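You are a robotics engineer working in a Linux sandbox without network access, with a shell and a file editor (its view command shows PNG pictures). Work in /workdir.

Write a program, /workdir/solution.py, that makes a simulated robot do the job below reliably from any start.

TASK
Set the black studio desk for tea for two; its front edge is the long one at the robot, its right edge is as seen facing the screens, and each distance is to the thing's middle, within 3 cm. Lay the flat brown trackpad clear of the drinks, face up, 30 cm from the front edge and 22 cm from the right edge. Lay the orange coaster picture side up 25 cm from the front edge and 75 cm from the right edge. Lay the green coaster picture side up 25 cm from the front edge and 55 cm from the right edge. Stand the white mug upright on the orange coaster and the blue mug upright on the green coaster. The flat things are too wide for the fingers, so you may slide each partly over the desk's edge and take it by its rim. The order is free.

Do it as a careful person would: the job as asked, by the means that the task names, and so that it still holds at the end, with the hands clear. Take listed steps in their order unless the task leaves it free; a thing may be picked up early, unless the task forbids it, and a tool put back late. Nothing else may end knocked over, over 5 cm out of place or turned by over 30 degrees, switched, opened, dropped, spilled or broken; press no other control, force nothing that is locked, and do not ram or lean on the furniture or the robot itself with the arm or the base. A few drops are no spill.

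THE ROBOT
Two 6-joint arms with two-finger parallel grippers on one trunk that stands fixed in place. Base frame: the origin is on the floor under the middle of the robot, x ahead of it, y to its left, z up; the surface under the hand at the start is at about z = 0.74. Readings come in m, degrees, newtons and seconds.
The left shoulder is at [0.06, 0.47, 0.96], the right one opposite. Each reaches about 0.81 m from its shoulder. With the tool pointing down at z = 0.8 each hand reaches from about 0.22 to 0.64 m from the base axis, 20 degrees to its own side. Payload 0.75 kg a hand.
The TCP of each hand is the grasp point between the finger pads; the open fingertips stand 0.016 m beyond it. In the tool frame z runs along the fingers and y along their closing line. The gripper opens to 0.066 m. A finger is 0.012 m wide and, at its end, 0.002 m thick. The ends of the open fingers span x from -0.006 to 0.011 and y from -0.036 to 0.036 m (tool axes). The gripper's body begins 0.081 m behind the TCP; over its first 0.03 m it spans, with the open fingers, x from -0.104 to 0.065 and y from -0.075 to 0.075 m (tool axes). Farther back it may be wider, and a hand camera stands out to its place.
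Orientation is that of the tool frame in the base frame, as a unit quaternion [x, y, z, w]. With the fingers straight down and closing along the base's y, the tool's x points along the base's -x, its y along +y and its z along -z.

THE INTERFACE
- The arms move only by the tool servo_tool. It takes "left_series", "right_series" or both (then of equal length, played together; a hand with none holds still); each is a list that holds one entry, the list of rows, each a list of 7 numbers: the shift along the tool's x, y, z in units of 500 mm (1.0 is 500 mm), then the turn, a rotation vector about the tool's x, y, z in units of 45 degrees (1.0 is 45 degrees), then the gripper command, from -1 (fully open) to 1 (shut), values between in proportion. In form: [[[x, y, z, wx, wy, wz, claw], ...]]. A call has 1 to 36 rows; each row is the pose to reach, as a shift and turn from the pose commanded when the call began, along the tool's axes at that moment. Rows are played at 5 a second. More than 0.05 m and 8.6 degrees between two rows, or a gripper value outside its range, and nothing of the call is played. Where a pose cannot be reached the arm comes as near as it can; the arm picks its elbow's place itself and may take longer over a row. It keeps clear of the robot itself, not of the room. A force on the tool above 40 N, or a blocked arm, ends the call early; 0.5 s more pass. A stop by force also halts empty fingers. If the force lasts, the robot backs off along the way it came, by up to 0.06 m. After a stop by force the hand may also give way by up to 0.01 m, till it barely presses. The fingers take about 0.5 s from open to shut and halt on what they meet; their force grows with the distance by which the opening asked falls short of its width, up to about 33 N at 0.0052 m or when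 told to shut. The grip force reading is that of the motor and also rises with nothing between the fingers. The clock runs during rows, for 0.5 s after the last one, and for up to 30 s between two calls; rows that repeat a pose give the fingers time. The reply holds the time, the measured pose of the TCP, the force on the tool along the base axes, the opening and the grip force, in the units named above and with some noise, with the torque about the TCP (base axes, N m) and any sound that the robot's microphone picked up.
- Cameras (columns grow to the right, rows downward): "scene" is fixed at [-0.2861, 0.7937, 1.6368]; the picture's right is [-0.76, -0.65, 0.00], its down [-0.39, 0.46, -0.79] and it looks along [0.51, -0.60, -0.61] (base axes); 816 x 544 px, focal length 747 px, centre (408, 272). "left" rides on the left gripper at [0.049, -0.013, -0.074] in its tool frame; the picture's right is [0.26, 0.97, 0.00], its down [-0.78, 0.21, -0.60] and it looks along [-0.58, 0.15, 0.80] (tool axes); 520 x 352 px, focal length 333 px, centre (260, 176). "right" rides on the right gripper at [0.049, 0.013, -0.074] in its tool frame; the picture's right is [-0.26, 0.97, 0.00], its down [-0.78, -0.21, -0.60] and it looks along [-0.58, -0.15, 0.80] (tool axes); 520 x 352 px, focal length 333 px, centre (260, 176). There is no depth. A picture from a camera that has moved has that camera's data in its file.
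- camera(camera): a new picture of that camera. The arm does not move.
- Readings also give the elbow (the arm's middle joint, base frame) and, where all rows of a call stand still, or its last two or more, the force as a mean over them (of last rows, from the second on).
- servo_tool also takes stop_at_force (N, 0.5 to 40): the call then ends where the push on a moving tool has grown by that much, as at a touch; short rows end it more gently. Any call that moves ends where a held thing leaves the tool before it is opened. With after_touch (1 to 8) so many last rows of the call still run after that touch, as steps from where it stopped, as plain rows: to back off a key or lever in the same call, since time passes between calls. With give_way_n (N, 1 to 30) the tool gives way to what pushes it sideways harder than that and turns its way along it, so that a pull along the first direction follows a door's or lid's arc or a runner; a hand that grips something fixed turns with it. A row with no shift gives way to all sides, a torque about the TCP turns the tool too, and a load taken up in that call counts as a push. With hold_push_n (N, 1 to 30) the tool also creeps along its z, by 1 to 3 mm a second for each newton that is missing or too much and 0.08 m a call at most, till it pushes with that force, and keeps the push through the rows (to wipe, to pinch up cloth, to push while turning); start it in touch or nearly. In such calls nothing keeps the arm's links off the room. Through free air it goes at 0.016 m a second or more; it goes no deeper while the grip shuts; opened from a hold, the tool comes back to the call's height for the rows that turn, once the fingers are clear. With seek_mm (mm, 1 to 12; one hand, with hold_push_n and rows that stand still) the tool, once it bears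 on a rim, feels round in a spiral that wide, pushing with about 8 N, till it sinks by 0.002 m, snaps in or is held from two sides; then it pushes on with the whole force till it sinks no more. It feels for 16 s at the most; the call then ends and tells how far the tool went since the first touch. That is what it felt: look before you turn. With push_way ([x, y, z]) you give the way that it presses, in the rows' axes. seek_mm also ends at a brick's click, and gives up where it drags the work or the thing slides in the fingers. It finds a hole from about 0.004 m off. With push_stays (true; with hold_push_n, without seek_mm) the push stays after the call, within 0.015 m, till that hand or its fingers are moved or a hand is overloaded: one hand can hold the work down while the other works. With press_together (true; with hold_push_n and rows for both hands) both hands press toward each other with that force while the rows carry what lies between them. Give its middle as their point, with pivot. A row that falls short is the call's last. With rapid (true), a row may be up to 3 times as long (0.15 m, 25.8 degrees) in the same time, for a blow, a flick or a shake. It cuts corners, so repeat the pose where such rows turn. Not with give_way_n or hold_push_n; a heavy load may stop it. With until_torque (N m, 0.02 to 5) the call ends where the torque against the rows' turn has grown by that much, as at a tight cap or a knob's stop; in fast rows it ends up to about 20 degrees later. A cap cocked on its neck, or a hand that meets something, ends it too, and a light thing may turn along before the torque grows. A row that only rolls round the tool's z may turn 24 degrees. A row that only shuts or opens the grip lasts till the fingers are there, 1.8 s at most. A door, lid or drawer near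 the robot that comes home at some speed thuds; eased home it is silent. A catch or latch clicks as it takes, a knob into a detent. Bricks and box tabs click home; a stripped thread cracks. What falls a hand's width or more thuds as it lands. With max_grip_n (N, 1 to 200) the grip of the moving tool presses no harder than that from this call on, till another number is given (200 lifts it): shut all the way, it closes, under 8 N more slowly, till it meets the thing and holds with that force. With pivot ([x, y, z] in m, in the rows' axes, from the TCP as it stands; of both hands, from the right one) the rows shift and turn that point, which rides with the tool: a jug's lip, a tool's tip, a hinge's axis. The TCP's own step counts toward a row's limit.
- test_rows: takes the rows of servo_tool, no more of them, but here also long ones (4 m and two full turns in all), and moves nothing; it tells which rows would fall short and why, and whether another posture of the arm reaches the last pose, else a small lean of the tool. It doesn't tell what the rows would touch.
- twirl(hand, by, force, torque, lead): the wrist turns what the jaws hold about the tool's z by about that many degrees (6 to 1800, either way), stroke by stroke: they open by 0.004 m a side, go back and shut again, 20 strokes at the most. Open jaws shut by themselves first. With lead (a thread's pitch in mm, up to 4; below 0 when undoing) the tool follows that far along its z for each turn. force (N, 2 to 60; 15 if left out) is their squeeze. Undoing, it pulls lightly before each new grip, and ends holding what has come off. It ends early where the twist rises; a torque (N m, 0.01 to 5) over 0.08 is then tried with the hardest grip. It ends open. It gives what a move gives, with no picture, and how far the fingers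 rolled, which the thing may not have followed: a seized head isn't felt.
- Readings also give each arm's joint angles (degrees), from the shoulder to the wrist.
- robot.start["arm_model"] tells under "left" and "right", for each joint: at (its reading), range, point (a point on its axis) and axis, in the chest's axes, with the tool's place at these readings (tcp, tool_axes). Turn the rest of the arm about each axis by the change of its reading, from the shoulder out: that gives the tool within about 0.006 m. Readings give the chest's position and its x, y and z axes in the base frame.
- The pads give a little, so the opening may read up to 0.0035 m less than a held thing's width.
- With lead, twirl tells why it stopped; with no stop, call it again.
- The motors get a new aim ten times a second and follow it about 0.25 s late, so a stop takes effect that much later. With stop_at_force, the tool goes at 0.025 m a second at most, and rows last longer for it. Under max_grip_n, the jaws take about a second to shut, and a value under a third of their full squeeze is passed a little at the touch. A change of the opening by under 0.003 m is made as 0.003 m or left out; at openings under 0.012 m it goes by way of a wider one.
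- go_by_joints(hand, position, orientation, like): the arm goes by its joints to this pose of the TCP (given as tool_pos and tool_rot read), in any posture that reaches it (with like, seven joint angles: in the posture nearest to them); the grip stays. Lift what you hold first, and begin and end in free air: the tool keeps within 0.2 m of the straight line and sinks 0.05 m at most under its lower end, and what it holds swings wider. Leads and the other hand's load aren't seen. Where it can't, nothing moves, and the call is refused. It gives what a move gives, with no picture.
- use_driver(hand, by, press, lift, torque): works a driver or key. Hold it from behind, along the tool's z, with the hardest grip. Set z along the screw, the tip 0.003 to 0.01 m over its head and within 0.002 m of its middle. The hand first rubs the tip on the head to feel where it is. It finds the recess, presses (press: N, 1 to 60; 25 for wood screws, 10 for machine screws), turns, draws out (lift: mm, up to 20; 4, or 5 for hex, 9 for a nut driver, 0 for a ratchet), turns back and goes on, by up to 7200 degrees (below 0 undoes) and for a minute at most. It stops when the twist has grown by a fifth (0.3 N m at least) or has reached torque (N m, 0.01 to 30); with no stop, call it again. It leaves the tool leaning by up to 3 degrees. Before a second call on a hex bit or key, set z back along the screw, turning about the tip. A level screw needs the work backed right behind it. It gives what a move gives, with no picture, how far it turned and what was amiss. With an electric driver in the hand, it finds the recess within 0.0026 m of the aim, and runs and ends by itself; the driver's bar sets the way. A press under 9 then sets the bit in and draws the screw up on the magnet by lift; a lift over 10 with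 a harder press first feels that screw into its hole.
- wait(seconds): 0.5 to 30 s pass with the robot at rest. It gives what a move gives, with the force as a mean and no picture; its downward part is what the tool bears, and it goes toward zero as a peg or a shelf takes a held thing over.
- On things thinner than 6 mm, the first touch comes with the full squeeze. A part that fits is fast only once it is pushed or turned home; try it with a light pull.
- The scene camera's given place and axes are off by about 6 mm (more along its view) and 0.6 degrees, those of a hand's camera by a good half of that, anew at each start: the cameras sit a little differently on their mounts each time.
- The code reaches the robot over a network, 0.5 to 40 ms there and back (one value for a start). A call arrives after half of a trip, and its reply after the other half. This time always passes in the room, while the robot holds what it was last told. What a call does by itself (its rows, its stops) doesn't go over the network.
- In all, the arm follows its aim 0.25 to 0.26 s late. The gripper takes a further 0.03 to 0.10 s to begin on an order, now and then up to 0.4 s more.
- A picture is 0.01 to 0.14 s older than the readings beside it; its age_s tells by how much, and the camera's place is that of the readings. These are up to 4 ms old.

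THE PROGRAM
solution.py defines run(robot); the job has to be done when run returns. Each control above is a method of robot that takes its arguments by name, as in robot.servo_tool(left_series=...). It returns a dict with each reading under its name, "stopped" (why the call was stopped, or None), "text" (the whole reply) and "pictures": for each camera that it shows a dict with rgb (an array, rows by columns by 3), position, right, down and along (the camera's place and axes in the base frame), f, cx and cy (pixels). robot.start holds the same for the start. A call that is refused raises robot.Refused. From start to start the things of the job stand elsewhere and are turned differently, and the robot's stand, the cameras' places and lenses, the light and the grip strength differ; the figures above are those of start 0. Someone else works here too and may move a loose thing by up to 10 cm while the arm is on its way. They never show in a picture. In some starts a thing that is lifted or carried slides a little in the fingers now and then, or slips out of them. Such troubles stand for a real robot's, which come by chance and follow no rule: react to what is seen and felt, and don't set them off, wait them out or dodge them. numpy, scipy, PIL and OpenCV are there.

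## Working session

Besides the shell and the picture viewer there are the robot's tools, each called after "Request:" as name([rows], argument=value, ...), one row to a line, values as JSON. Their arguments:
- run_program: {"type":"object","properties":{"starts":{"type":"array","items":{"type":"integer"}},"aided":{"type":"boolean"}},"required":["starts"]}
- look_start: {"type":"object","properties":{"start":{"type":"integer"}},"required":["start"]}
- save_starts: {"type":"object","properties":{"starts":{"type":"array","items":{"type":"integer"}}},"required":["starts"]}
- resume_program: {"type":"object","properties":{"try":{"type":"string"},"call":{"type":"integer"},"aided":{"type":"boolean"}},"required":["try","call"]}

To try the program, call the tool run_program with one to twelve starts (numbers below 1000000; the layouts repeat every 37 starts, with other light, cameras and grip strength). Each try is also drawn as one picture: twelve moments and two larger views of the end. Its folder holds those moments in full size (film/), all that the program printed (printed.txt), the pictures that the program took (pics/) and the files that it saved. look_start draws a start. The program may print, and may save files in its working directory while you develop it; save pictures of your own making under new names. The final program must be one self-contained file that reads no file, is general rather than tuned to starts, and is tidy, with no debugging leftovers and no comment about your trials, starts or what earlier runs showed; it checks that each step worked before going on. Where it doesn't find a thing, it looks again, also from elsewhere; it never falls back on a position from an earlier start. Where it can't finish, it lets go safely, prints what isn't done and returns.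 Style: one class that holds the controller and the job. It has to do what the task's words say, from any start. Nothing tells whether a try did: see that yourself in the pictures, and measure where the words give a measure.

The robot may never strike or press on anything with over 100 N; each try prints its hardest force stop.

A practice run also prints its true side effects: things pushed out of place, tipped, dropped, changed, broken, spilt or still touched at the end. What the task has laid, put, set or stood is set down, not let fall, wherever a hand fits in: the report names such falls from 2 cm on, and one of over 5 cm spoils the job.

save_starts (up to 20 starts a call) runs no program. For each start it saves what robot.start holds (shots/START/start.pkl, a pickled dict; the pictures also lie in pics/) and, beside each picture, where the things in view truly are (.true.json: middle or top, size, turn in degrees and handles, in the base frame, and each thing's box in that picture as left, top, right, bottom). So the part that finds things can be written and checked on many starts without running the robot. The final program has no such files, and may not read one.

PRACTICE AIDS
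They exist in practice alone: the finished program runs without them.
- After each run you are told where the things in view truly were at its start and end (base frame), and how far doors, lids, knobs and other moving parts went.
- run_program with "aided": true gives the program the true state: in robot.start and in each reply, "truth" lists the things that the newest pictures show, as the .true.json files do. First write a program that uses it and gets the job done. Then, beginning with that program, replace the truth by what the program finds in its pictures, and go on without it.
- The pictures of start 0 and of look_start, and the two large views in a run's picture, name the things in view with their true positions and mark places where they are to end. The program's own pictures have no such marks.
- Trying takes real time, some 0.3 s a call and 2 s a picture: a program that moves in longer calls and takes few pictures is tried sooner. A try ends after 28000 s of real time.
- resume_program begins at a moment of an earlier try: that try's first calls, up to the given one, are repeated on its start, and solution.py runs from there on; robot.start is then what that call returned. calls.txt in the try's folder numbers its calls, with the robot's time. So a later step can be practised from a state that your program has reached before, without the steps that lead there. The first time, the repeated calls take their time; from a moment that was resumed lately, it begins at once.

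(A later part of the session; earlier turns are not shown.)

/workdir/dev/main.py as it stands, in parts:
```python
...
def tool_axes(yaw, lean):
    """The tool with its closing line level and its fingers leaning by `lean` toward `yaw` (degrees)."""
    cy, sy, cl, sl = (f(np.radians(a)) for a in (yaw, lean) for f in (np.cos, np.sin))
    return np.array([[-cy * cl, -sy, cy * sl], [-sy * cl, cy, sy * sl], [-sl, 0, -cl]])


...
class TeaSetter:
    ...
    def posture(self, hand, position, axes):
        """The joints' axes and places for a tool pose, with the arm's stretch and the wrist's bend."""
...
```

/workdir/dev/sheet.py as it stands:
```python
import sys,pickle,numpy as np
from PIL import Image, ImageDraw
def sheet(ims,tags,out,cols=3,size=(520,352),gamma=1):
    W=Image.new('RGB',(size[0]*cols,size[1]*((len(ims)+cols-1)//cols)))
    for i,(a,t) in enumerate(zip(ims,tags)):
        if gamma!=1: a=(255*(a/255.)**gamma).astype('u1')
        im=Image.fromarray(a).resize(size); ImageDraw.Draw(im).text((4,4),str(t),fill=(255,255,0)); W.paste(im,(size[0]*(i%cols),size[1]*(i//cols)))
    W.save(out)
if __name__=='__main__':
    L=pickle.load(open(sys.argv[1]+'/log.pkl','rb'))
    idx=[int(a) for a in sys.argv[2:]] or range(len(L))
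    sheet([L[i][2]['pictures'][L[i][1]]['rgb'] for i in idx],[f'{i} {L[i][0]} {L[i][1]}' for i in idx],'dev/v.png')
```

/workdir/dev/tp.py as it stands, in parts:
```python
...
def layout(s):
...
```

```bash
cd /workdir; awk '/^PLAN/{n++} n==1 || n==2 || n==5' runs/008_start0/trace.txt | grep -v "^look" | cut -c1-170
```

```text
PLAN orange coaster left yaw -27 leans (0, 0) off [-0.  0.] cost 0.1 from [304.1 148.1] to [500. 200.] corner [ 250. -550.] true [ 0.2 -0.6]
   mv l  [303 144 900 -27   0] lack [4 3 5] F [  7 -12   1] w 0.066 q [101  -2  63  28] [306 148] (-136.0, 0, 0.74) 
   mv l  [312 145 798 -27   0] lack [-5  2 -8] F [ 1 -4  6] w 0.066 q [107  -2  44  26] [306 148] (-136.0, 0, 0.74) 
   mv l {'opening': 0.033} [309 147 796 -27   0] lack None F [-1  1  4] w 0.033 q [107  -2  44  27] [306 148] (-136.0, 0, 0.74) 
   mv l  [308 148 772 -27   0] lack [-2  0 -2] F [ 2 -3  5] w 0.033 q [107  -2  41  27] [306 148] (-136.0, 0, 0.74) 
   mv l {'push': 8} [309 148 764 -27   0] lack None F [ 2 -1 12] w 0.033 q [108  -2  40  27] [307 147] (-136.0, 0, 0.74) 
   mv l {'push': 8} [500 194 766 -27   0] lack [ 5  4 -1] F [-18   7  12] w 0.0326 q [74 -1 56  6] [498 193] (-136.0, 0, 0.74) 
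   mv l {'push': 8} [506 197 765 -27   0] lack [-1  2  0] F [-19   6  13] w 0.0326 q [74 -1 56  5] [503 195] (-136.0, 0, 0.74) 
   mv l  [503 208 883 -27   0] lack [  3 -10  32] F [-2  2 -8] w 0.033 q [66 -1 76  4] [499 203] (-136.0, 0, 0.74) 
   mv l  [508 198 921 -27   0] lack [-2  0 -6] F [-5  5 -7] w 0.033 q [59 -1 83  5] [499 203] (-136.0, 0, 0.74) 
   mv l {'opening': 0.066} [508 198 922 -27   0] lack None F [ 6 -3 -2] w 0.066 q [59 -1 83  5] [499 203] (-136.0, 0, 0.74) 
PLAN green coaster left yaw -55 leans (10, 30) off [-0.  0.] cost 1.4 from [318.8 -25.5] to [498.   0.] corner [ 248. -550.] true [ 0.2 -0.6]
   mv l  [318 -35 903 -55  10] lack [5 3 2] F [-11  20  -1] w 0.066 q [59 -4 70 11] [320 -27] (5.0, 0, 0.74) 
   mv l  [327 -34 799 -55  10] lack [-4  2 -7] F [ 2 -5  6] w 0.066 q [67 -4 54 10] [320 -27] (5.0, 0, 0.74) 
   mv l {'opening': 0.033} [328 -34 796 -55  10] lack None F [ 0 -2  4] w 0.033 q [67 -4 54 10] [320 -27] (5.0, 0, 0.74) 
   mv l  [326 -32 771 -55  10] lack [-2 -2  1] F [-1  3  5] w 0.033 q [68 -4 51 10] [320 -27] (5.0, 0, 0.74) 
   mv l {'push': 8} [327 -34 764 -55  10] lack None F [-4  8 14] w 0.033 q [68 -4 49 10] [321 -29] (5.0, 0, 0.74) 
   mv l {'push': 8} [496  -8 765 -55  30] lack [7 5 0] F [-16  12  12] w 0.033 q [ 63   7  30 -14] [493  -9] (4.0, 0, 0.74) 
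   mv l {'push': 8} [503  -4 765 -55  30] lack [-1  2  0] F [-16  12  12] w 0.033 q [ 62   8  30 -16] [502  -5] (4.0, 0, 0.74) 
   mv l  [505  11 875 -55  30] lack [ -2 -15  40] F [-2  2 -8] w 0.033 q [ 58   5  48 -12] [500   5] (4.0, 0, 0.74) 
   mv l  [506  -5 928 -55  30] lack [ -2   1 -13] F [-12  12  -6] w 0.033 q [ 48   4  56 -10] [500   5] (4.0, 0, 0.74) 
   mv l {'opening': 0.066} [507  -5 929 -55  30] lack None F [ 11 -10   2] w 0.066 q [ 48   4  56 -10] [500   5] (4.0, 0, 0.74) 
PLAN blue mug right yaw 59 leans (25, 25) off [-31.2  18.9] cost 3.0 from [ 468.9 -126.3] to [497.7   7.1] corner [ 248. -548.] true [ 0.2 -0.6] handle [330. 340.]
   mv r  [ 436 -104  890   59   25] lack [ 2 -2 15] F [13 13 -3] w 0.066 q [ 94   9  40 -26] [ 468 -129] (-29.0, 0, 0.74) 
   mv r  [ 441 -105  889   59   25] lack [ -3  -1 -10] F [6 6 2] w 0.066 q [ 94  10  38 -27] [ 468 -129] (-29.0, 0, 0.74) 
   mv r  [ 440 -106  885   59   25] lack [-2  0 -6] F [3 3 6] w 0.066 q [ 96  10  36 -28] [ 468 -129] (-29.0, 0, 0.74) 
   mv r {'opening': 0.043} [ 439 -107  882   59   25] lack None F [-5 -4  2] w 0.0428 q [ 96  10  36 -28] [ 468 -129] (-29.0, 0, 0.74) 
   mv r  [ 440 -107  829   59   25] lack [-2  1 -2] F [2 1 6] w 0.0428 q [ 98  13  28 -31] [ 468 -129] (-29.0, 0, 0.74) 
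   mv r {'opening': 0} [ 439 -106  828   59   25] lack None F [-2 -1  5] w 0.0058 q [ 98  14  28 -32] [ 468 -129] (-31.0, 1, 0.74) 
   mv r  [ 435 -110  829   59   25] lack [ 4  4 20] F [ 1 -1 -7] w 0.0054 q [ 98  13  31 -30] [ 463 -132] (-30.0, 0, 0.74) 
   mv r  [ 435 -108  838   59   25] lack [ 4  2 11] F [  0   0 -13] w 0.0054 q [ 96  12  35 -29] [ 464 -131] (-30.0, 1, 0.746) 
   mv r  [ 439 -105  850   59   25] lack [ 0 -1 -1] F [  0   2 -12] w 0.0054 q [ 94  11  37 -28] [ 467 -128] (-30.0, 1, 0.758) 
   mv r  [451 -72 870  59  25] lack [ -5   0 -22] F [-12 -13  -2] w 0.0054 q [ 86   9  40 -24] [482 -94] (-30.0, 2, 0.78) 
   mv r  [453 -37 848  59  25] lack [ 0 -2  0] F [-13 -14  -1] w 0.0054 q [ 78   7  40 -20] [484 -59] (-30.0, 2, 0.758) 
   mv r  [459  -6 847  59  25] lack [1 0 1] F [-14 -17  -2] w 0.0054 q [ 68   5  44 -17] [490 -28] (-30.0, 1, 0.757) 
   mv r  [468  27 847  59  25] lack [-1  1  1] F [-17 -20  -2] w 0.0054 q [ 55   4  51 -14] [500   6] (-30.0, 2, 0.757) 
   mv r  [468  28 839  59  25] lack [ 0 -1 -1] F [-10 -13   0] w 0.0054 q [ 55   4  50 -14] [499   7] (-30.0, 1, 0.75) 
   mv r {'push': 4} [470  31 834  59  25] lack None F [-1 -1  6] w 0.0054 q [ 55   4  48 -14] [502  11] (-29.0, 3, 0.745) 
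   mv r {'opening': 0.043} [470  31 832  59  25] lack None F [ -9 -10   2] w 0.0432 q [ 55   4  48 -14] [503  13] (-29.0, 0, 0.746) 
   mv r  [466  28 881  59  25] lack [ 4  3 34] F [ 1  1 -8] w 0.0432 q [ 48   3  60 -13] [503  13] (-29.0, 0, 0.746) 
   mv r  [471  34 936  59  25] lack [ -1  -3 -21] F [-12 -14  -7] w 0.0432 q [ 38   3  68 -13] [503  13] (-29.0, 0, 0.746) 
   mv r {'opening': 0.066} [471  34 937  59  25] lack None F [-2 -3 -1] w 0.066 q [ 38   3  68 -12] [503  13] (-29.0, 0, 0.746) 
```

```bash
cd /workdir; grep -E "PLAN|END" runs/009_start35/trace.txt | cut -c1-170; echo; grep -E "PLAN|END" runs/009_start8/trace.txt | cut -c1-170; awk '/^PLAN blue/{n++} n>=1' runs/009_start35/trace.txt | cut -c1-170 | head -50
```

```text
PLAN orange coaster left yaw -33 leans (0, 5) off [-0.  0.] cost 0.1 from [376.8 187.4] to [554. 256.] corner [ 304. -494.] true [ 0.3 -0.5]
PLAN green coaster left yaw -47 leans (10, 30) off [-0.  0.] cost 1.4 from [378.6  30.7] to [556.  56.] corner [ 306. -494.] true [ 0.3 -0.5]
PLAN green coaster left yaw -40 leans (25, 25) off [-15.3  12.9] cost 2.1 from [536.6  61. ] to [556.  58.] corner [ 306. -492.] true [ 0.3 -0.5]
PLAN green coaster left yaw -40 leans (25, 30) off [-15.3  12.8] cost 2.2 from [542.   64.5] to [558.  56.] corner [ 308. -494.] true [ 0.3 -0.5]
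PLAN green coaster left yaw -40 leans (25, 30) off [-15.4  12.8] cost 2.2 from [542.1  66.8] to [558.  56.] corner [ 308. -494.] true [ 0.3 -0.5]
PLAN green coaster left yaw -40 leans (20, 30) off [-15.3  12.8] cost 2.0 from [535.4  73.1] to [558.  54.] corner [ 308. -496.] true [ 0.3 -0.5]
PLAN white mug left yaw -56 leans (10, 10) off [-30.4 -20.2] cost 1.1 from [648.  486.1] to [551.4 247.6] corner [ 308. -496.] true [ 0.3 -0.5] handle [100. 110.]
PLAN green coaster left yaw -40 leans (25, 30) off [-15.4  12.8] cost 2.2 from [542.4  67.8] to [558.  54.] corner [ 308. -496.] true [ 0.3 -0.5]
PLAN green coaster left yaw -40 leans (20, 30) off [-15.4  12.8] cost 2.2 from [540.5  69.1] to [558.  54.] corner [ 308. -496.] true [ 0.3 -0.5]
PLAN blue mug right yaw 56 leans (50, 50) off [-30.1  20.7] cost 10.2 from [649.1 -85.3] to [544.5  65.7] corner [ 308. -496.] true [ 0.3 -0.5] handle [240. 250.]
PLAN blue mug right yaw 56 leans (50, 50) off [-30.1  20.7] cost 10.2 from [648.5 -85.6] to [544.2  65.6] corner [ 308. -496.] true [ 0.3 -0.5] handle [240. 250.]
PLAN blue mug left yaw -68 leans (25, 25) off [-33.8 -13.7] cost 2.2 from [561.  102.5] to [546.1  66.1] corner [ 306. -498.] true [ 0.3 -0.5] handle [250. 270.]
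PLAN trackpad right yaw 1 leans (0, 15) off [-0. -0.] cost 0.6 from [ 368.4 -197.2] to [ 606. -276.] corner [ 306. -496.] true [ 0.3 -0.5]
END 397.0 [ 0.3 -0.5] {'trackpad': 1, 'orange coaster': 1, 'green coaster': 7, 'white mug': 1, 'blue mug': 2} 30.864594386

PLAN orange coaster left yaw -31 leans (0, 5) off [-0.  0.] cost 0.0 from [417.7 198.7] to [544. 248.] corner [ 294. -502.] true [ 0.3 -0.5]
PLAN green coaster left yaw -44 leans (10, 30) off [-0.  0.] cost 1.4 from [439.4  55.2] to [546.  48.] corner [ 296. -502.] true [ 0.3 -0.5]
PLAN green coaster left yaw -41 leans (25, 25) off [-15.1  13.1] cost 2.0 from [532.6  54. ] to [546.  50.] corner [ 296. -500.] true [ 0.3 -0.5]
PLAN green coaster left yaw -41 leans (20, 25) off [-15.1  13.1] cost 2.0 from [531.4  58.5] to [546.  50.] corner [ 296. -500.] true [ 0.3 -0.5]
PLAN green coaster left yaw -41 leans (25, 25) off [-15.   13.2] cost 2.1 from [530.5  55.3] to [546.  48.] corner [ 296. -502.] true [ 0.3 -0.5]
PLAN green coaster left yaw -41 leans (20, 25) off [-15.1  13.2] cost 1.9 from [527.8  59.7] to [546.  48.] corner [ 296. -502.] true [ 0.3 -0.5]
PLAN white mug left yaw 14 leans (0, 0) off [-8.9 35.4] cost 0.2 from [585.2 408. ] to [538.7 245.3] corner [ 296. -500.] true [ 0.3 -0.5] handle [20. 30.]
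PLAN blue mug right yaw 57 leans (45, 45) off [-30.6  19.9] cost 8.1 from [589.3 -88.8] to [529.5  55.9] corner [ 294. -498.] true [ 0.3 -0.5] handle [190. 200.]
PLAN trackpad right yaw 0 leans (0, 15) off [-0. -0.] cost 0.5 from [ 372.9 -202.1] to [ 596. -280.] corner [ 296. -500.] true [ 0.3 -0.5]
END 281.6 [ 0.3 -0.5] {'trackpad': 1, 'orange coaster': 1, 'green coaster': 5, 'white mug': 1, 'blue mug': 1} 20.433083013
PLAN blue mug right yaw 56 leans (50, 50) off [-30.1  20.7] cost 10.2 from [649.1 -85.3] to [544.5  65.7] corner [ 308. -496.] true [ 0.3 -0.5] handle [240. 250.]
   mv r  [619 -62 902  55  50] lack [2 0 3] F [-19 -10   2] w 0.066 q [ 60  37  33 -54] [638 -88] (-114.0, 0, 0.74) 
   mv r  [623 -61 876  55  50] lack [-2 -1 -1] F [-8 -3  5] w 0.066 q [ 60  40  31 -58] [638 -88] (-114.0, 0, 0.74) 
look 31 t272 r [623 -61 876  55  50]
   mv r  [621 -63 882  55  50] lack [ 2  2 33] F [ 0 -1 -9] w 0.066 q [ 58  35  34 -51] [638 -88] (-114.0, 0, 0.74) 
   mv r  [624 -60 916  55  50] lack [-1 -1 -1] F [-1  0 -8] w 0.066 q [ 54  31  39 -46] [638 -88] (-114.0, 0, 0.74) 
look 32 t278 r [ 502 -104  946   18   15] | blu t 57/64 c0.9 s0 [11  2] | gre t 16/16 c0.6 s0 [9 2]
PLAN blue mug right yaw 56 leans (50, 50) off [-30.1  20.7] cost 10.2 from [648.5 -85.6] to [544.2  65.6] corner [ 308. -496.] true [ 0.3 -0.5] handle [240. 250.]
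   mv r  [616 -57 927  55  50] lack [  5  -5 -22] F [-20 -10   2] w 0.066 q [ 58  34  35 -49] [638 -88] (-114.0, 0, 0.74) 
   mv r  [622 -61 884  55  50] lack [-2 -1 -8] F [3 1 6] w 0.066 q [ 60  40  31 -58] [638 -88] (-114.0, 0, 0.74) 
look 33 t283 r [622 -61 884  55  50] | (blu 15/28 c-0.1 s0 )
   mv r {'opening': 0.043} [622 -62 881  55  50] lack None F [-11  -6   4] w 0.0432 q [ 60  40  31 -58] [638 -88] (-114.0, 0, 0.74) 
   mv r  [626 -60 833  55  50] lack [ -6  -2 -10] F [-3 -4 10] w 0.0428 q [ 60  48  26 -67] [638 -87] (-113.0, 0, 0.74) 
   mv r  [626 -60 833  56  50] lack [ -6  -2 -10] F [14  7 11] w 0.0432 q [ 62  52  25 -72] [638 -87] (-113.0, 0, 0.74) 
   mv r  [625 -61 833  56  50] lack [ -4  -1 -10] F [13  5 14] w 0.0432 q [ 64  56  23 -76] [637 -88] (-113.0, 2, 0.738) 
   mv r  [625 -61 834  56  50] lack [ -4  -1 -10] F [13  5 18] w 0.0432 q [ 65  59  22 -80] [637 -88] (-113.0, 2, 0.738) 
   mv r {'opening': 0} [627 -63 834  56  50] lack None F [-1 -3 21] w 0.0124 q [ 65  59  22 -79] [638 -93] (-122.0, 5, 0.735) 
   mv r  [621 -63 834  55  50] lack [ 6  0 21] F [11  6  9] w 0.0108 q [ 65  56  23 -75] [635 -91] (-119.0, 7, 0.734) 
   mv r  [617 -65 834  55  50] lack [10  2 21] F [-2  0  4] w 0.0092 q [ 65  51  25 -70] [634 -91] (-115.0, 8, 0.733) 
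   mv r  [622 -66 841  55  50] lack [ 4  2 13] F [-22 -10   2] w 0.0048 q [ 62  45  29 -63] [649 -78] (-101.0, 21, 0.724) 
   mv r  [626 -64 850  55  50] lack [1 1 4] F [-20 -11   0] w 0.0048 q [ 59  42  30 -59] [653 -76] (-101.0, 20, 0.733) 
   mv r  [617 -50 852  55  50] lack [-1  2  3] F [-9 -6  0] w 0.0048 q [ 59  40  30 -56] [644 -62] (-101.0, 20, 0.735) 
   mv r  [606 -33 852  55  50] lack [-1  1  2] F [-8 -6 -1] w 0.0048 q [ 59  37  29 -52] [633 -45] (-101.0, 20, 0.735) 
   mv r  [595 -16 855  55  50] lack [-1 -1  0] F [-14 -11   0] w 0.0048 q [ 58  35  28 -48] [622 -27] (-101.0, 20, 0.738) 
   mv r  [584   0 855  55  50] lack [-1 -1 -1] F [ 2  0 -1] w 0.0048 q [ 58  33  27 -46] [611 -12] (-101.0, 21, 0.739) 
   mv r  [572  12 854  55  50] lack [0 2 0] F [-15 -12   0] w 0.0048 q [ 58  30  26 -42] [600   1] (-101.0, 20, 0.738) 
   mv r  [560  31 859  55  50] lack [ 1 -1 -5] F [-18 -16   3] w 0.0048 q [ 57  26  26 -37] [587  20] (-100.0, 21, 0.743) 
   mv r  [551  44 854  55  50] lack [-1  1  0] F [-17 -16   2] w 0.0048 q [ 56  23  25 -33] [578  34] (-100.0, 21, 0.738) 
   mv r  [540  60 853  55  50] lack [-1  1  1] F [-18 -18   2] w 0.0048 q [ 55  19  25 -28] [566  49] (-100.0, 21, 0.738) 
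   mv r  [528  78 856  55  50] lack [ 0 -2 -2] F [-20 -21   1] w 0.0048 q [ 52  14  25 -22] [555  68] (-100.0, 21, 0.74) 
   mv r  [518  91 852  55  50] lack [-1  0  2] F [-19 -23   2] w 0.0048 q [ 51  11  25 -18] [545  81] (-100.0, 21, 0.737) 
   mv r  [517  91 843  55  50] lack [0 0 2] F [-17 -19   3] w 0.0048 q [ 51  11  25 -18] [544  81] (-100.0, 21, 0.728) 
   mv r {'push': 4} [519  94 841  55  50] lack None F [-10 -11   6] w 0.0048 q [ 50  12  23 -19] [547  85] (-100.0, 22, 0.726) 
   mv r {'opening': 0.043} [520  94 840  55  50] lack None F [-11 -12   4] w 0.0428 q [ 50  11  23 -19] [546  93] (-88.0, 14, 0.733) 
   mv r  [517  93 880  55  50] lack [ 3  2 35] F [ 0 -1 -8] w 0.0428 q [ 46   8  33 -15] [554 103] (-89.0, 0, 0.746) 
   mv r  [520  94 915  55  50] lack [-1  0  0] F [ 0  0 -8] w 0.0428 q [ 40   6  39 -13] [554 103] (-89.0, 0, 0.746) 
   mv r {'opening': 0.066} [520  95 919  55  50] lack None F [23 27 -2] w 0.0656 q [ 40   6  39 -13] [554 103] (-89.0, 0, 0.746) 
look 34 t316 r [422 -18 946  48  15] | blu t 59/64 c0.9 s0 [ 7 -1] | whi t 33/41 c0.7 s0 [10  2] | gre t 36/43 c0.6 s0 [9 0] | ora t 15/15 c0.9 s0 [ 7 -3]
PLAN blue mug left yaw -68 leans (25, 25) off [-33.8 -13.7] cost 2.2 from [561.  102.5] to [546.1  66.1] corner [ 306. -498.] true [ 0.3 -0.5] handle [250. 270.]
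   mv r  [ 248 -329 1018    0    0] lack [  2  -1 -18] F [10  8  2] w 0.0656 q [123   0  83  32] [554 103] (-89.0, 0, 0.746) 
   mv l  [528  89 905 -68  25] lack [-1 -2  0] F [-20  13  -2] w 0.0656 q [ 63  15  59 -44] [554 103] (-89.0, 0, 0.746) 
   mv l  [531  87 889 -68  25] lack [-3  0 -5] F [ 3 -1  7] w 0.0656 q [ 64  16  57 -45] [554 103] (-89.0, 0, 0.746) 
look 35 t325 l [530  87 889 -68  25] | blu t 20/22 c-0.2 s0 [9 0]
   mv l {'opening': 0.043} [529  87 887 -68  25] lack None F [ 5 -3  5] w 0.0424 q [ 64  16  57 -45] [554 103] (-89.0, 0, 0.746) 
   mv l  [530  86 835 -68  25] lack [-1  2 -2] F [ 4 -2  6] w 0.0424 q [ 67  18  50 -48] [554 103] (-89.0, 0, 0.746) 
   mv l {'opening': 0} [530  86 834 -68  25] lack None F [ 9 -6  7] w 0.0044 q [ 67  18  50 -48] [554 101] (-91.0, 1, 0.746) 
   mv l  [525  89 833 -68  25] lack [ 4 -3 20] F [-3  2 -6] w 0.004 q [ 67  18  52 -47] [550 103] (-92.0, 1, 0.745) 
   mv l  [528  88 847 -68  25] lack [ 2 -1  6] F [-8  5 -9] w 0.004 q [ 64  16  56 -46] [551 102] (-92.0, 1, 0.758) 
   mv l  [526  75 861 -68  25] lack [-2 -1 -8] F [-12   9  -7] w 0.004 q [ 61  15  57 -43] [550  89] (-92.0, 1, 0.773) 
   mv l  [521  61 864 -68  25] lack [ -2   1 -10] F [-19  16  -1] w 0.004 q [ 60  15  57 -42] [545  75] (-92.0, 1, 0.775) 
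```

```bash
cd /workdir; cat > dev/q.py <<'E'
import sys,pickle,numpy as np
sys.path.insert(0,'dev')
from types import SimpleNamespace
import main as S,tp
st=pickle.load(open('shots/35/start.pkl','rb')); c=S.TeaSetter(SimpleNamespace(start=st))
print(c.shoulder,c.links); m=st['arm_model']['right']
for k in m: print(k,np.round(m[k],3).tolist())
for p in ([.626,-.06,.833,56,50],[.517,.091,.843,55,50],[.517,.091,.905,55,50]):
    j=c.posture('right',np.array(p[:3]),S.tool_axes(*p[3:])); print(j.stretch,j.bend)
for s in range(37):
    corner,T=tp.layout(s); b=T['blue mug']; g=corner+(.25,.55); w=T['white mug']
    print(s,corner,'blue',b[:2],int(np.degrees(b[2])),'dR %.3f dL %.3f'%(np.linalg.norm(b[:2]-c.shoulder['right'][:2]),np.linalg.norm(b[:2]-c.shoulder['left'][:2])),'goal dR %.3f dL %.3f'%(np.linalg.norm(g-c.shoulder['right'][:2]),np.linalg.norm(g-c.shoulder['left'][:2])),'white dL %.3f'%np.linalg.norm(w[:2]-c.shoulder['left'][:2]))
E
python3 dev/q.py; awk '/^PLAN blue/{n++} n>=1' runs/009_start8/trace.txt | cut -c1-150 | head -28
```

```text
{'left': array([0.06, 0.47, 0.96]), 'right': array([ 0.06, -0.47,  0.96])} {'left': array([0.306, 0.3  , 0.2  ]), 'right': array([0.306, 0.3  , 0.2  ])}
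at [52.02, 17.88, 0.0, 80.72, -0.03, 82.12, 51.88]
range [[-175.0, 175.0], [-104.0, 70.0], [0.0, 0.0], [2.0, 178.0], [-175.0, 175.0], [-105.0, 126.0], [-175.0, 175.0]]
point [[0.06, -0.47, -0.048], [0.06, -0.47, 0.0], [0.06, -0.47, 0.0], [0.152, -0.353, 0.267], [0.273, -0.197, 0.237], [0.334, -0.119, 0.222], [0.333, -0.12, 0.118]]
axis [[0.0, 0.0, 1.0], [-0.788, 0.615, 0.0], [0.0, 0.0, 0.0], [-0.788, 0.615, 0.0], [0.608, 0.779, -0.15], [-0.788, 0.615, -0.0], [-0.007, -0.01, -1.0]]
PLAN blue mug right yaw 57 leans (45, 45) off [-30.6  19.9] cost 8.1 from [589.3 -88.8] to [529.5  55.9] corner [ 294. -498.] true [ 0.3 -0.5] handle 
   mv r  [556 -64 903  57  45] lack [ 4 -3  2] F [-15  -9   2] w 0.0659 q [ 76  28  28 -45] [593 -93] (-169.0, 0, 0.74) 
   mv r  [562 -64 881  57  45] lack [-2 -3 -5] F [2 2 6] w 0.0659 q [ 76  32  26 -50] [593 -93] (-169.0, 0, 0.74) 
look 25 t209 r [562 -65 877  57  45] | blu t 16/19 c0.0 s0 [-3  5]
   mv r {'opening': 0.043} [563 -65 876  57  45] lack None F [-5 -3  3] w 0.0429 q [ 76  33  26 -51] [593 -93] (-169.0, 0, 0.74) 
   mv r  [559 -66 825  57  45] lack [ 1  0 -1] F [2 3 5] w 0.0429 q [ 78  45  21 -64] [593 -93] (-169.0, 0, 0.74) 
   mv r {'opening': 0} [561 -68 825  57  45] lack None F [5 3 6] w 0.0082 q [ 78  46  21 -64] [ 590 -100] (-180.0, 4, 0.737) 
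   mv r  [558 -70 825  57  45] lack [ 3  2 20] F [ 2  2 -5] w 0.0082 q [ 78  42  22 -60] [ 586 -102] (-179.0, 3, 0.737) 
   mv r  [555 -71 827  57  45] lack [ 6  3 19] F [ -4  -2 -10] w 0.0074 q [ 77  37  24 -55] [ 583 -100] (-178.0, 2, 0.74) 
   mv r  [560 -67 839  57  45] lack [ 1 -1  7] F [ -2   0 -13] w 0.0074 q [ 74  33  27 -50] [587 -96] (-176.0, 3, 0.75) 
   mv r  [560 -67 845  57  45] lack [ 1 -1  0] F [ -2  -1 -13] w 0.0074 q [ 74  32  28 -49] [588 -95] (-176.0, 3, 0.756) 
   mv r  [554 -50 854  57  45] lack [-1  0 -8] F [-4 -4 -8] w 0.0074 q [ 72  29  28 -45] [582 -78] (-176.0, 3, 0.765) 
   mv r  [546 -29 861  57  45] lack [  0  -2 -16] F [-14 -11  -2] w 0.0074 q [ 71  27  26 -41] [575 -56] (-176.0, 4, 0.771) 
   mv r  [538 -13 851  57  45] lack [ 0  0 -5] F [-16 -14   1] w 0.007 q [ 71  25  24 -38] [567 -40] (-176.0, 4, 0.761) 
   mv r  [531   5 845  57  45] lack [0 0 1] F [-14 -14   2] w 0.007 q [ 68  22  24 -34] [560 -22] (-176.0, 5, 0.755) 
   mv r  [524  23 845  57  45] lack [-1  0  1] F [-17 -18  -1] w 0.007 q [ 66  18  24 -29] [553  -3] (-177.0, 5, 0.755) 
   mv r  [514  40 844  57  45] lack [1 1 2] F [-16 -17   1] w 0.007 q [ 63  14  24 -24] [543  14] (-176.0, 5, 0.754) 
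   mv r  [509  60 846  57  45] lack [-1 -1  0] F [-17 -22   0] w 0.007 q [ 58   9  26 -18] [539  34] (-176.0, 5, 0.756) 
   mv r  [500  76 843  57  45] lack [0 1 3] F [-16 -21   1] w 0.007 q [ 55   6  27 -13] [529  51] (-176.0, 5, 0.754) 
   mv r  [500  78 834  57  45] lack [0 0 2] F [-18 -22   2] w 0.007 q [ 54   6  26 -12] [529  53] (-177.0, 5, 0.745) 
   mv r {'push': 4} [503  81 832  57  45] lack None F [-11 -14   6] w 0.007 q [ 54   5  25 -13] [533  56] (-176.0, 5, 0.742) 
   mv r {'opening': 0.043} [502  81 830  57  45] lack None F [-16 -19   4] w 0.0433 q [ 54   6  25 -13] [535  60] (-175.0, 0, 0.746) 
   mv r  [499  78 881  57  45] lack [ 3  4 34] F [-1 -2 -8] w 0.0433 q [ 50   3  35 -10] [535  60] (-175.0, 0, 0.746) 
   mv r  [502  83 914  57  45] lack [ 1 -1  1] F [-1 -2 -7] w 0.0433 q [ 44   2  42 -10] [535  60] (-175.0, 0, 0.746) 
   mv r {'opening': 0.066} [501  83 915  57  45] lack None F [-2 -2 -8] w 0.0659 q [ 44   2  42 -10] [535  60] (-175.0, 0, 0.746) 
look 26 t238 r [412 -27 952  49  15] | blu t 55/64 c0.8 s0 [-6  7] | whi t 29/38 c0.5 s0 [-5  7] | gre t 37/40 c0.3 s0 [-9  4] | ora t 19/19 c0.8 s0 [
look 27 t242 r [ 282 -164  947   -4   -5] | tra t 64/64 c0.8 s0 [-3  5]
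PLAN trackpad right yaw 0 leans (0, 15) off [-0. -0.] cost 0.5 from [ 372.9 -202.1] to [ 596. -280.] corner [ 296. -500.] true [ 0.3 -0.5]Traceback (most recent call last):
  File "/workdir/dev/q.py", line 7, in <module>
    for k in m: print(k,np.round(m[k],3).tolist())
                        ~~~~~~~~^^^^^^^^
    return _wrapfunc(a, 'round', decimals=decimals, out=out)
    return _wrapit(obj, method, *args, **kwds)
    result = getattr(arr, method)(*args, **kwds)
numpy._core._exceptions._UFuncOutputCastingError: Cannot cast ufunc 'multiply' output from dtype('float64') to dtype('bool') with casting rule 'same_kind'
```

```bash
cd /workdir; sed -i '/^for k in m/d' dev/q.py; python3 dev/q.py
```

```text
{'left': array([0.06, 0.47, 0.96]), 'right': array([ 0.06, -0.47,  0.96])} {'left': array([0.306, 0.3  , 0.2  ]), 'right': array([0.306, 0.3  , 0.2  ])}
0.5575671118712006 27.346733352843675
0.5710647089618011 21.929243454876865
0.5756538577493651 29.36744429234019
0 [ 0.25 -0.55] blue [ 0.468 -0.129] -29 dR 0.532 dL 0.725 goal dR 0.644 dL 0.644 white dL 0.536
1 [ 0.25 -0.55] blue [ 0.554 -0.184] 98 dR 0.571 dL 0.819 goal dR 0.644 dL 0.644 white dL 0.478
2 [ 0.25 -0.55] blue [ 0.575 -0.154] -170 dR 0.604 dL 0.809 goal dR 0.644 dL 0.644 white dL 0.413
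3 [ 0.3  -0.55] blue [ 0.561 -0.135] 173 dR 0.602 dL 0.786 goal dR 0.679 dL 0.679 white dL 0.498
4 [ 0.25 -0.5 ] blue [ 0.549 -0.097] 152 dR 0.615 dL 0.749 goal dR 0.681 dL 0.608 white dL 0.545
5 [ 0.25 -0.55] blue [ 0.557 -0.136] -173 dR 0.599 dL 0.783 goal dR 0.644 dL 0.644 white dL 0.510
6 [ 0.25 -0.55] blue [ 0.447 -0.12 ] 20 dR 0.522 dL 0.706 goal dR 0.644 dL 0.644 white dL 0.444
7 [ 0.3  -0.55] blue [ 0.587 -0.146] -19 dR 0.619 dL 0.811 goal dR 0.679 dL 0.679 white dL 0.446
8 [ 0.3 -0.5] blue [ 0.593 -0.093] -169 dR 0.652 dL 0.775 goal dR 0.714 dL 0.645 white dL 0.534
9 [ 0.3  -0.55] blue [ 0.597 -0.148] 73 dR 0.626 dL 0.819 goal dR 0.679 dL 0.679 white dL 0.607
10 [ 0.25 -0.5 ] blue [ 0.589 -0.081] -65 dR 0.657 dL 0.764 goal dR 0.681 dL 0.608 white dL 0.492
11 [ 0.25 -0.55] blue [ 0.55  -0.119] -20 dR 0.603 dL 0.766 goal dR 0.644 dL 0.644 white dL 0.516
12 [ 0.25 -0.55] blue [ 0.471 -0.149] -122 dR 0.522 dL 0.743 goal dR 0.644 dL 0.644 white dL 0.477
13 [ 0.25 -0.6 ] blue [ 0.504 -0.237] 4 dR 0.501 dL 0.835 goal dR 0.608 dL 0.681 white dL 0.470
14 [ 0.25 -0.55] blue [ 0.569 -0.164] 56 dR 0.594 dL 0.813 goal dR 0.644 dL 0.644 white dL 0.440
15 [ 0.25 -0.5 ] blue [ 0.587 -0.113] -169 dR 0.636 dL 0.786 goal dR 0.681 dL 0.608 white dL 0.399
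16 [ 0.25 -0.6 ] blue [ 0.552 -0.171] -136 dR 0.575 dL 0.808 goal dR 0.608 dL 0.681 white dL 0.510
17 [ 0.3  -0.55] blue [ 0.606 -0.145] 23 dR 0.635 dL 0.822 goal dR 0.679 dL 0.679 white dL 0.543
18 [ 0.3 -0.6] blue [ 0.612 -0.227] 121 dR 0.603 dL 0.889 goal dR 0.645 dL 0.715 white dL 0.559
19 [ 0.3  -0.55] blue [ 0.532 -0.168] 20 dR 0.560 dL 0.794 goal dR 0.679 dL 0.679 white dL 0.496
20 [ 0.25 -0.65] blue [ 0.586 -0.266] 125 dR 0.564 dL 0.904 goal dR 0.575 dL 0.720 white dL 0.499
21 [ 0.25 -0.6 ] blue [ 0.518 -0.238] 10 dR 0.513 dL 0.844 goal dR 0.608 dL 0.681 white dL 0.407
22 [ 0.25 -0.6 ] blue [ 0.509 -0.159] -13 dR 0.547 dL 0.773 goal dR 0.608 dL 0.681 white dL 0.573
23 [ 0.3 -0.6] blue [ 0.58  -0.177] -158 dR 0.597 dL 0.830 goal dR 0.645 dL 0.715 white dL 0.601
24 [ 0.25 -0.55] blue [ 0.454 -0.145] 1 dR 0.510 dL 0.731 goal dR 0.644 dL 0.644 white dL 0.512
25 [ 0.3 -0.6] blue [ 0.578 -0.217] 115 dR 0.576 dL 0.861 goal dR 0.645 dL 0.715 white dL 0.534
26 [ 0.25 -0.6 ] blue [ 0.604 -0.235] 112 dR 0.593 dL 0.890 goal dR 0.608 dL 0.681 white dL 0.437
27 [ 0.25 -0.6 ] blue [ 0.552 -0.206] 19 dR 0.558 dL 0.836 goal dR 0.608 dL 0.681 white dL 0.523
28 [ 0.3  -0.55] blue [ 0.622 -0.128] -66 dR 0.658 dL 0.821 goal dR 0.679 dL 0.679 white dL 0.506
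29 [ 0.3 -0.6] blue [ 0.596 -0.221] 66 dR 0.591 dL 0.875 goal dR 0.645 dL 0.715 white dL 0.573
30 [ 0.25 -0.5 ] blue [ 0.544 -0.132] 90 dR 0.590 dL 0.773 goal dR 0.681 dL 0.608 white dL 0.469
31 [ 0.25 -0.5 ] blue [ 0.571 -0.111] -176 dR 0.625 dL 0.774 goal dR 0.681 dL 0.608 white dL 0.436
32 [ 0.3  -0.55] blue [ 0.576 -0.176] 10 dR 0.594 dL 0.827 goal dR 0.679 dL 0.679 white dL 0.456
33 [ 0.25 -0.5 ] blue [ 0.546 -0.116] 89 dR 0.601 dL 0.761 goal dR 0.681 dL 0.608 white dL 0.439
34 [ 0.25 -0.5 ] blue [ 0.576 -0.132] 4 dR 0.617 dL 0.793 goal dR 0.681 dL 0.608 white dL 0.458
35 [ 0.3 -0.5] blue [ 0.638 -0.088] -114 dR 0.693 dL 0.803 goal dR 0.714 dL 0.645 white dL 0.580
36 [ 0.3 -0.6] blue [ 0.621 -0.201] 3 dR 0.622 dL 0.875 goal dR 0.645 dL 0.715 white dL 0.519
```

```bash
cd /workdir; awk '/^look 37/{n=1} /^look 39/{n=0} n' runs/009_start1/trace.txt | cut -c1-150; python3 - <<'E'
import pickle
L=pickle.load(open('runs/009_start1/log.pkl','rb'))
for i in (36,37,38,43,44,45):
    print(i,[(t['name'][:7],t['centre']) for t in L[i][2]['truth'] if t['name'] in('printed coaster','mug')])
E
```

```text
look 37 t288 r [ 521 -174  878   68   25] | gre t 42/42 c0.5 s1 [ 2 -5]
   mv r {'opening': 0.043} [ 521 -174  877   68   25] lack None F [0 1 5] w 0.043 q [ 85  26  45 -51] [ 554 -184] (98.0, 0, 0.74) 
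   mv r  [ 521 -173  826   68   25] lack [ 1 -2  1] F [5 3 6] w 0.043 q [ 88  30  38 -56] [ 554 -184] (98.0, 0, 0.74) 
   mv r {'opening': 0} [ 521 -174  826   68   25] lack None F [2 1 6] w 0.0055 q [ 88  30  38 -56] [ 552 -185] (97.0, 1, 0.74) 
   mv r  [ 516 -177  826   69   25] lack [ 5  3 19] F [-3 -2 -7] w 0.0053 q [ 88  28  40 -54] [ 546 -187] (97.0, 0, 0.74) 
   mv r  [ 519 -175  837   68   25] lack [2 1 9] F [ -6  -4 -10] w 0.005 q [ 85  26  43 -51] [ 548 -185] (96.0, 3, 0.746) 
   mv r  [ 520 -174  842   68   25] lack [1 1 3] F [ -5  -3 -12] w 0.005 q [ 84  25  45 -50] [ 549 -185] (96.0, 3, 0.751) 
   mv r  [ 512 -157  845   68   25] lack [2 1 1] F [ -2  -1 -12] w 0.005 q [ 84  24  45 -47] [ 540 -168] (96.0, 3, 0.753) 
   mv r  [ 510 -137  856   68   25] lack [ -3  -1 -10] F [-10  -6  -7] w 0.005 q [ 81  23  45 -43] [ 539 -148] (96.0, 2, 0.766) 
   mv r  [ 503 -117  859   68   25] lack [ -3  -2 -14] F [-7 -6  0] w 0.0036 q [ 81  23  44 -42] [ 534 -127] (95.0, 3, 0.753) 
   mv r  [495 -99 850  68  25] lack [-2 -3 -4] F [ 2 -1  3] w 0.0036 q [ 81  22  41 -40] [ 526 -109] (95.0, 3, 0.744) 
   mv r  [484 -85 843  68  25] lack [2 1 2] F [-6 -4  2] w 0.0036 q [ 81  21  40 -38] [515 -95] (95.0, 3, 0.738) 
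   mv r  [480 -66 843  68  25] lack [0 0 2] F [-17 -14   0] w 0.0036 q [ 78  20  41 -34] [510 -76] (94.0, 3, 0.738) 
   mv r  [471 -48 844  68  25] lack [2 0 1] F [-17 -15  -2] w 0.0036 q [ 76  19  41 -31] [501 -58] (94.0, 3, 0.739) 
   mv r  [466 -28 846  68  25] lack [ 0 -2  0] F [-16 -17  -2] w 0.0036 q [ 72  17  43 -28] [495 -38] (94.0, 3, 0.74) 
   mv r  [457 -10 846  68  25] lack [ 2 -1  0] F [-17 -18  -2] w 0.0036 q [ 70  15  43 -24] [487 -21] (94.0, 3, 0.74) 
   mv r  [455   6 845  68  25] lack [-2  0  1] F [-18 -20  -2] w 0.0036 q [ 66  14  45 -22] [484  -4] (94.0, 3, 0.739) 
   mv r  [455   8 842  68  25] lack [-2 -2 -7] F [-7 -9  4] w 0.0036 q [ 65  14  44 -22] [485  -2] (94.0, 3, 0.738) 
   mv r  [455  11 841  68  25] lack [-3 -5 -5] F [12 12 11] w 0.0036 q [ 66  14  43 -22] [486   1] (94.0, 2, 0.739) 
   mv r  [453  10 840  68  25] lack [-1 -3 -5] F [15 16 10] w 0.0036 q [ 68  15  41 -23] [485   1] (94.0, 1, 0.739) 
   mv r  [453   9 840  68  25] lack [ 0 -3 -5] F [14 14 12] w 0.0036 q [ 69  16  40 -24] [485   0] (94.0, 1, 0.739) 
   mv r {'push': 4} [452   8 840  68  25] lack None F [14 14  8] w 0.0036 q [ 69  16  40 -24] [486   0] (95.0, 1, 0.739) 
   mv r {'opening': 0.043} [448   5 833  69  25] lack None F [4 4 4] w 0.0427 q [ 70  16  40 -24] [486   0] (94.0, 0, 0.74) 
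   mv r  [441   1 884  69  25] lack [ 7  3 31] F [-3 -3 -9] w 0.0427 q [ 66  14  51 -21] [485  -2] (95.0, 0, 0.74) 
   mv r  [450   7 926  68  25] lack [ -2  -3 -11] F [-10 -11  -7] w 0.0427 q [ 58  13  58 -20] [485  -2] (95.0, 0, 0.74) 
   mv r {'opening': 0.066} [452   7 927  68  25] lack None F [ -9 -11  -7] w 0.0655 q [ 58  12  58 -19] [485  -2] (95.0, 0, 0.74) 
look 38 t320 r [385 -41 934  32   5] | blu t 62/64 c0.8 s0 [ 1 -5] | (gre 17/20 c0.5 s0 )
36 [('printed', [0.482, 0.204, 0.743]), ('printed', [0.483, -0.004, 0.743]), ('mug', [0.49, 0.184, 0.793]), ('mug', [0.551, -0.165, 0.787])]
37 [('printed', [0.482, 0.204, 0.743]), ('printed', [0.483, -0.004, 0.743]), ('mug', [0.49, 0.184, 0.793]), ('mug', [0.551, -0.165, 0.787])]
38 [('printed', [0.482, 0.204, 0.743]), ('printed', [0.457, 0.082, 0.743]), ('mug', [0.49, 0.184, 0.793]), ('mug', [0.483, 0.017, 0.787])]
43 [('printed', [0.482, 0.204, 0.743]), ('printed', [0.457, 0.082, 0.743]), ('mug', [0.49, 0.184, 0.793]), ('mug', [0.483, 0.017, 0.787])]
44 [('printed', [0.482, 0.204, 0.743]), ('printed', [0.457, 0.082, 0.743]), ('mug', [0.49, 0.184, 0.793]), ('mug', [0.483, 0.017, 0.787])]
45 [('printed', [0.482, 0.204, 0.743]), ('printed', [0.457, 0.082, 0.743]), ('mug', [0.49, 0.184, 0.793]), ('mug', [0.483, 0.017, 0.787])]
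```

```bash
cd /workdir; sed -n 276,312p dev/main.py; python3 dev/rp.py 009_start1,21w,27w,46w,47w,64w,38b; python3 - <<'E'
import json
for s in (0,1,35):
  for t in json.load(open(f'/workdir/shots/{s}/pics/000_scene.true.json'))['things']:
    if t['name']=='mug': print(t)
E
```

```text
            beside = (np.vstack(sides) * np.add(half, 0.009))[::2]
            rim, grid, beside = (np.c_[p, np.full(len(p), thickness)] for p in (rim, grid, beside))
            turn = places[:, 2:]
        else:
            toward = eye[:2] - places[:, :2]
            turn = np.arctan2(toward[:, 1:], toward[:, :1])
            flank = np.arccos(np.minimum(MUG_RADIUS / np.linalg.norm(toward, axis=1, keepdims=True), 0.99))

            def ring(radius, angle, height):
                return np.stack(np.broadcast_arrays(radius * np.cos(angle), radius * np.sin(angle), height), -1)

            far = np.pi + (np.pi - flank) * np.linspace(-0.9, 0.9, 20)
            near = flank * np.linspace(-0.8, 0.8, 12)
            flanks, heights = flank * np.repeat([-1, 1], 10), np.tile(np.linspace(0.012, 0.088, 10), 2)
            rim = np.hstack([ring(MUG_RADIUS - 0.0003, far, MUG_HEIGHT - 0.001), ring(0.0355, 0.7 * near, MUG_HEIGHT),
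                             ring(0.0375, near, 0.002), ring(MUG_RADIUS, flanks, heights)])
            course = np.hstack([ring(1, np.hstack([far, 0.7 * near, near]) + np.pi / 2, 0), ring(0, flanks, 1)])
            grid = ring(MUG_RADIUS, np.tile(near[:, 1::3], 5), np.repeat(np.linspace(0.015, 0.08, 5), 4))
            beside = np.hstack([ring(0.048, far[:, ::2], MUG_HEIGHT), ring(0.048, flanks, heights)])
        origin = np.c_[places[:, :2], self.foot(name, places)][:, None]
        return SimpleNamespace(rim=turned(rim, turn) + origin, course=turned(course, turn),
                               inside=turned(grid, turn) + origin, beside=turned(beside, turn) + origin)

    def mug_hull(self, view, mug):
        """The pixels of the mug's rim and base."""
        place = self.place(mug)
        circle = place[:2] + MUG_RADIUS * heading(HANDLE_BEARINGS)
        return np.vstack([self.project(view, np.c_[circle, np.full(len(circle), self.foot(mug, place) + height)])
                          for height in (0, MUG_HEIGHT)])

    def unhidden(self, view, name):
        """The pixels in which neither the fingers nor a mug can hide the thing."""
        mask = view.open.copy()
        for mug in self.known & set(COASTER_OF) - {name}:
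            ranges = [np.linalg.norm(self.place(thing)[:2] - view.eye[:2]) for thing in (mug, name) if thing in THINGS]
            if name not in COASTER_OF or name not in self.known or ranges[0] < ranges[1]:
                self.blank(mask, self.mug_hull(view, mug), 4)
start1 21 white mug there [1.2, 0.6, 0.0, 0.0] z2 59/64 c0.80
start1 27 white mug there [1.6, 0.3, 0.1, 0.2] z2 43/64 c0.78
start1 38 blue mug there [-0.2, 0.5, -0.6, -0.4] z7 62/64 c0.78
start1 46 white mug there [1.4, 0.5, 0.2, 0.0] z2 48/64 c0.77
start1 47 white mug there [1.4, 0.4, 0.2, 0.3] z2 46/64 c0.78
start1 64 white mug there [1.4, 0.4, 0.2, 0.0] z2 51/64 c0.82
{'name': 'mug', 'centre': [0.583, 0.345, 0.787], 'size': [0.116, 0.078, 0.095], 'yaw': -98.0, 'tilt': 0, 'foot_top_z': [0.74, 0.835], 'handles': [[0.575, 0.292, 0.795]], 'box': [141, 312, 214, 386]}
{'name': 'mug', 'centre': [0.485, -0.138, 0.787], 'size': [0.116, 0.078, 0.095], 'yaw': -29.0, 'tilt': 0, 'foot_top_z': [0.74, 0.835], 'handles': [[0.532, -0.163, 0.795]], 'box': [400, 213, 442, 275]}
{'name': 'mug', 'centre': [0.538, 0.476, 0.787], 'size': [0.116, 0.078, 0.095], 'yaw': -89.0, 'tilt': 0, 'foot_top_z': [0.74, 0.835], 'handles': [[0.539, 0.422, 0.795]], 'box': [559, 143, 604, 193]}
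{'name': 'mug', 'centre': [0.551, -0.165, 0.787], 'size': [0.116, 0.078, 0.095], 'yaw': 98.0, 'tilt': 0, 'foot_top_z': [0.74, 0.835], 'handles': [[0.543, -0.112, 0.795]], 'box': [434, 379, 482, 446]}
{'name': 'mug', 'centre': [0.636, 0.5, 0.787], 'size': [0.116, 0.078, 0.095], 'yaw': 101.0, 'tilt': 0, 'foot_top_z': [0.74, 0.835], 'handles': [[0.625, 0.553, 0.795]], 'box': [598, 169, 649, 225]}
{'name': 'mug', 'centre': [0.63, -0.105, 0.787], 'size': [0.116, 0.078, 0.095], 'yaw': -114.0, 'tilt': 0, 'foot_top_z': [0.74, 0.835], 'handles': [[0.608, -0.154, 0.795]], 'box': [481, 371, 550, 442]}
```

View /workdir/dev/v.png

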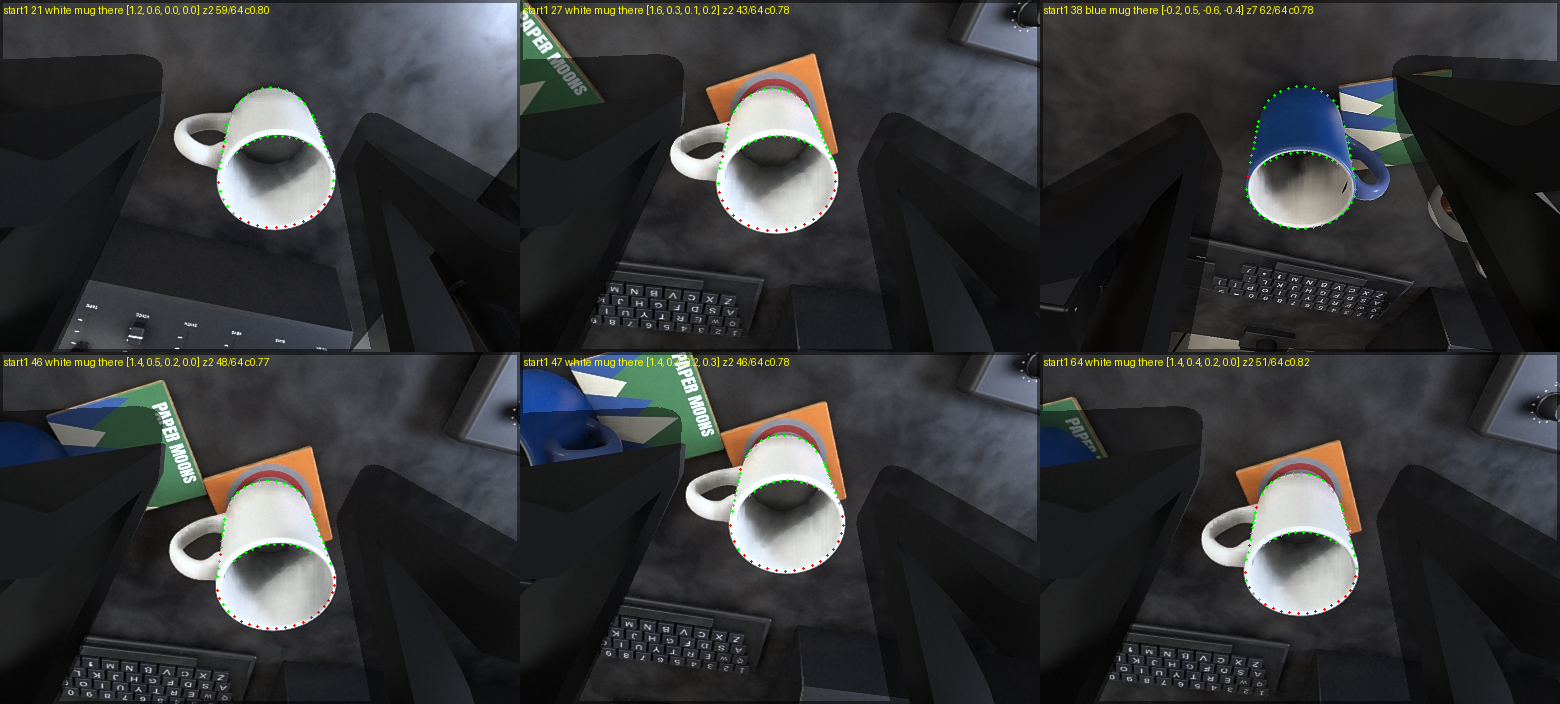

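```bash
cd /workdir; python3 dev/rp.py 009_start1,26w,29b,37b,49b 009_start35,31b,35b
```

```text
start1 26 white mug there [0.0, 0.4, nan, -0.1] z4 16/19 c-0.10
start1 29 blue mug None [0.6, 1.4, nan, 0.0] z5 14/25 c-0.19
start1 37 blue mug None [nan, 0.1, nan, 0.0] z6 6/9 c0.37
start1 49 blue mug there [0.1, 1.8, nan, 2.6] z4 17/20 c-0.21
start35 31 blue mug None [2.4, -2.0, nan, -0.4] z8 7/23 c-0.08
start35 35 blue mug there [0.4, 2.7, nan, -0.4] z2 20/22 c-0.19
```

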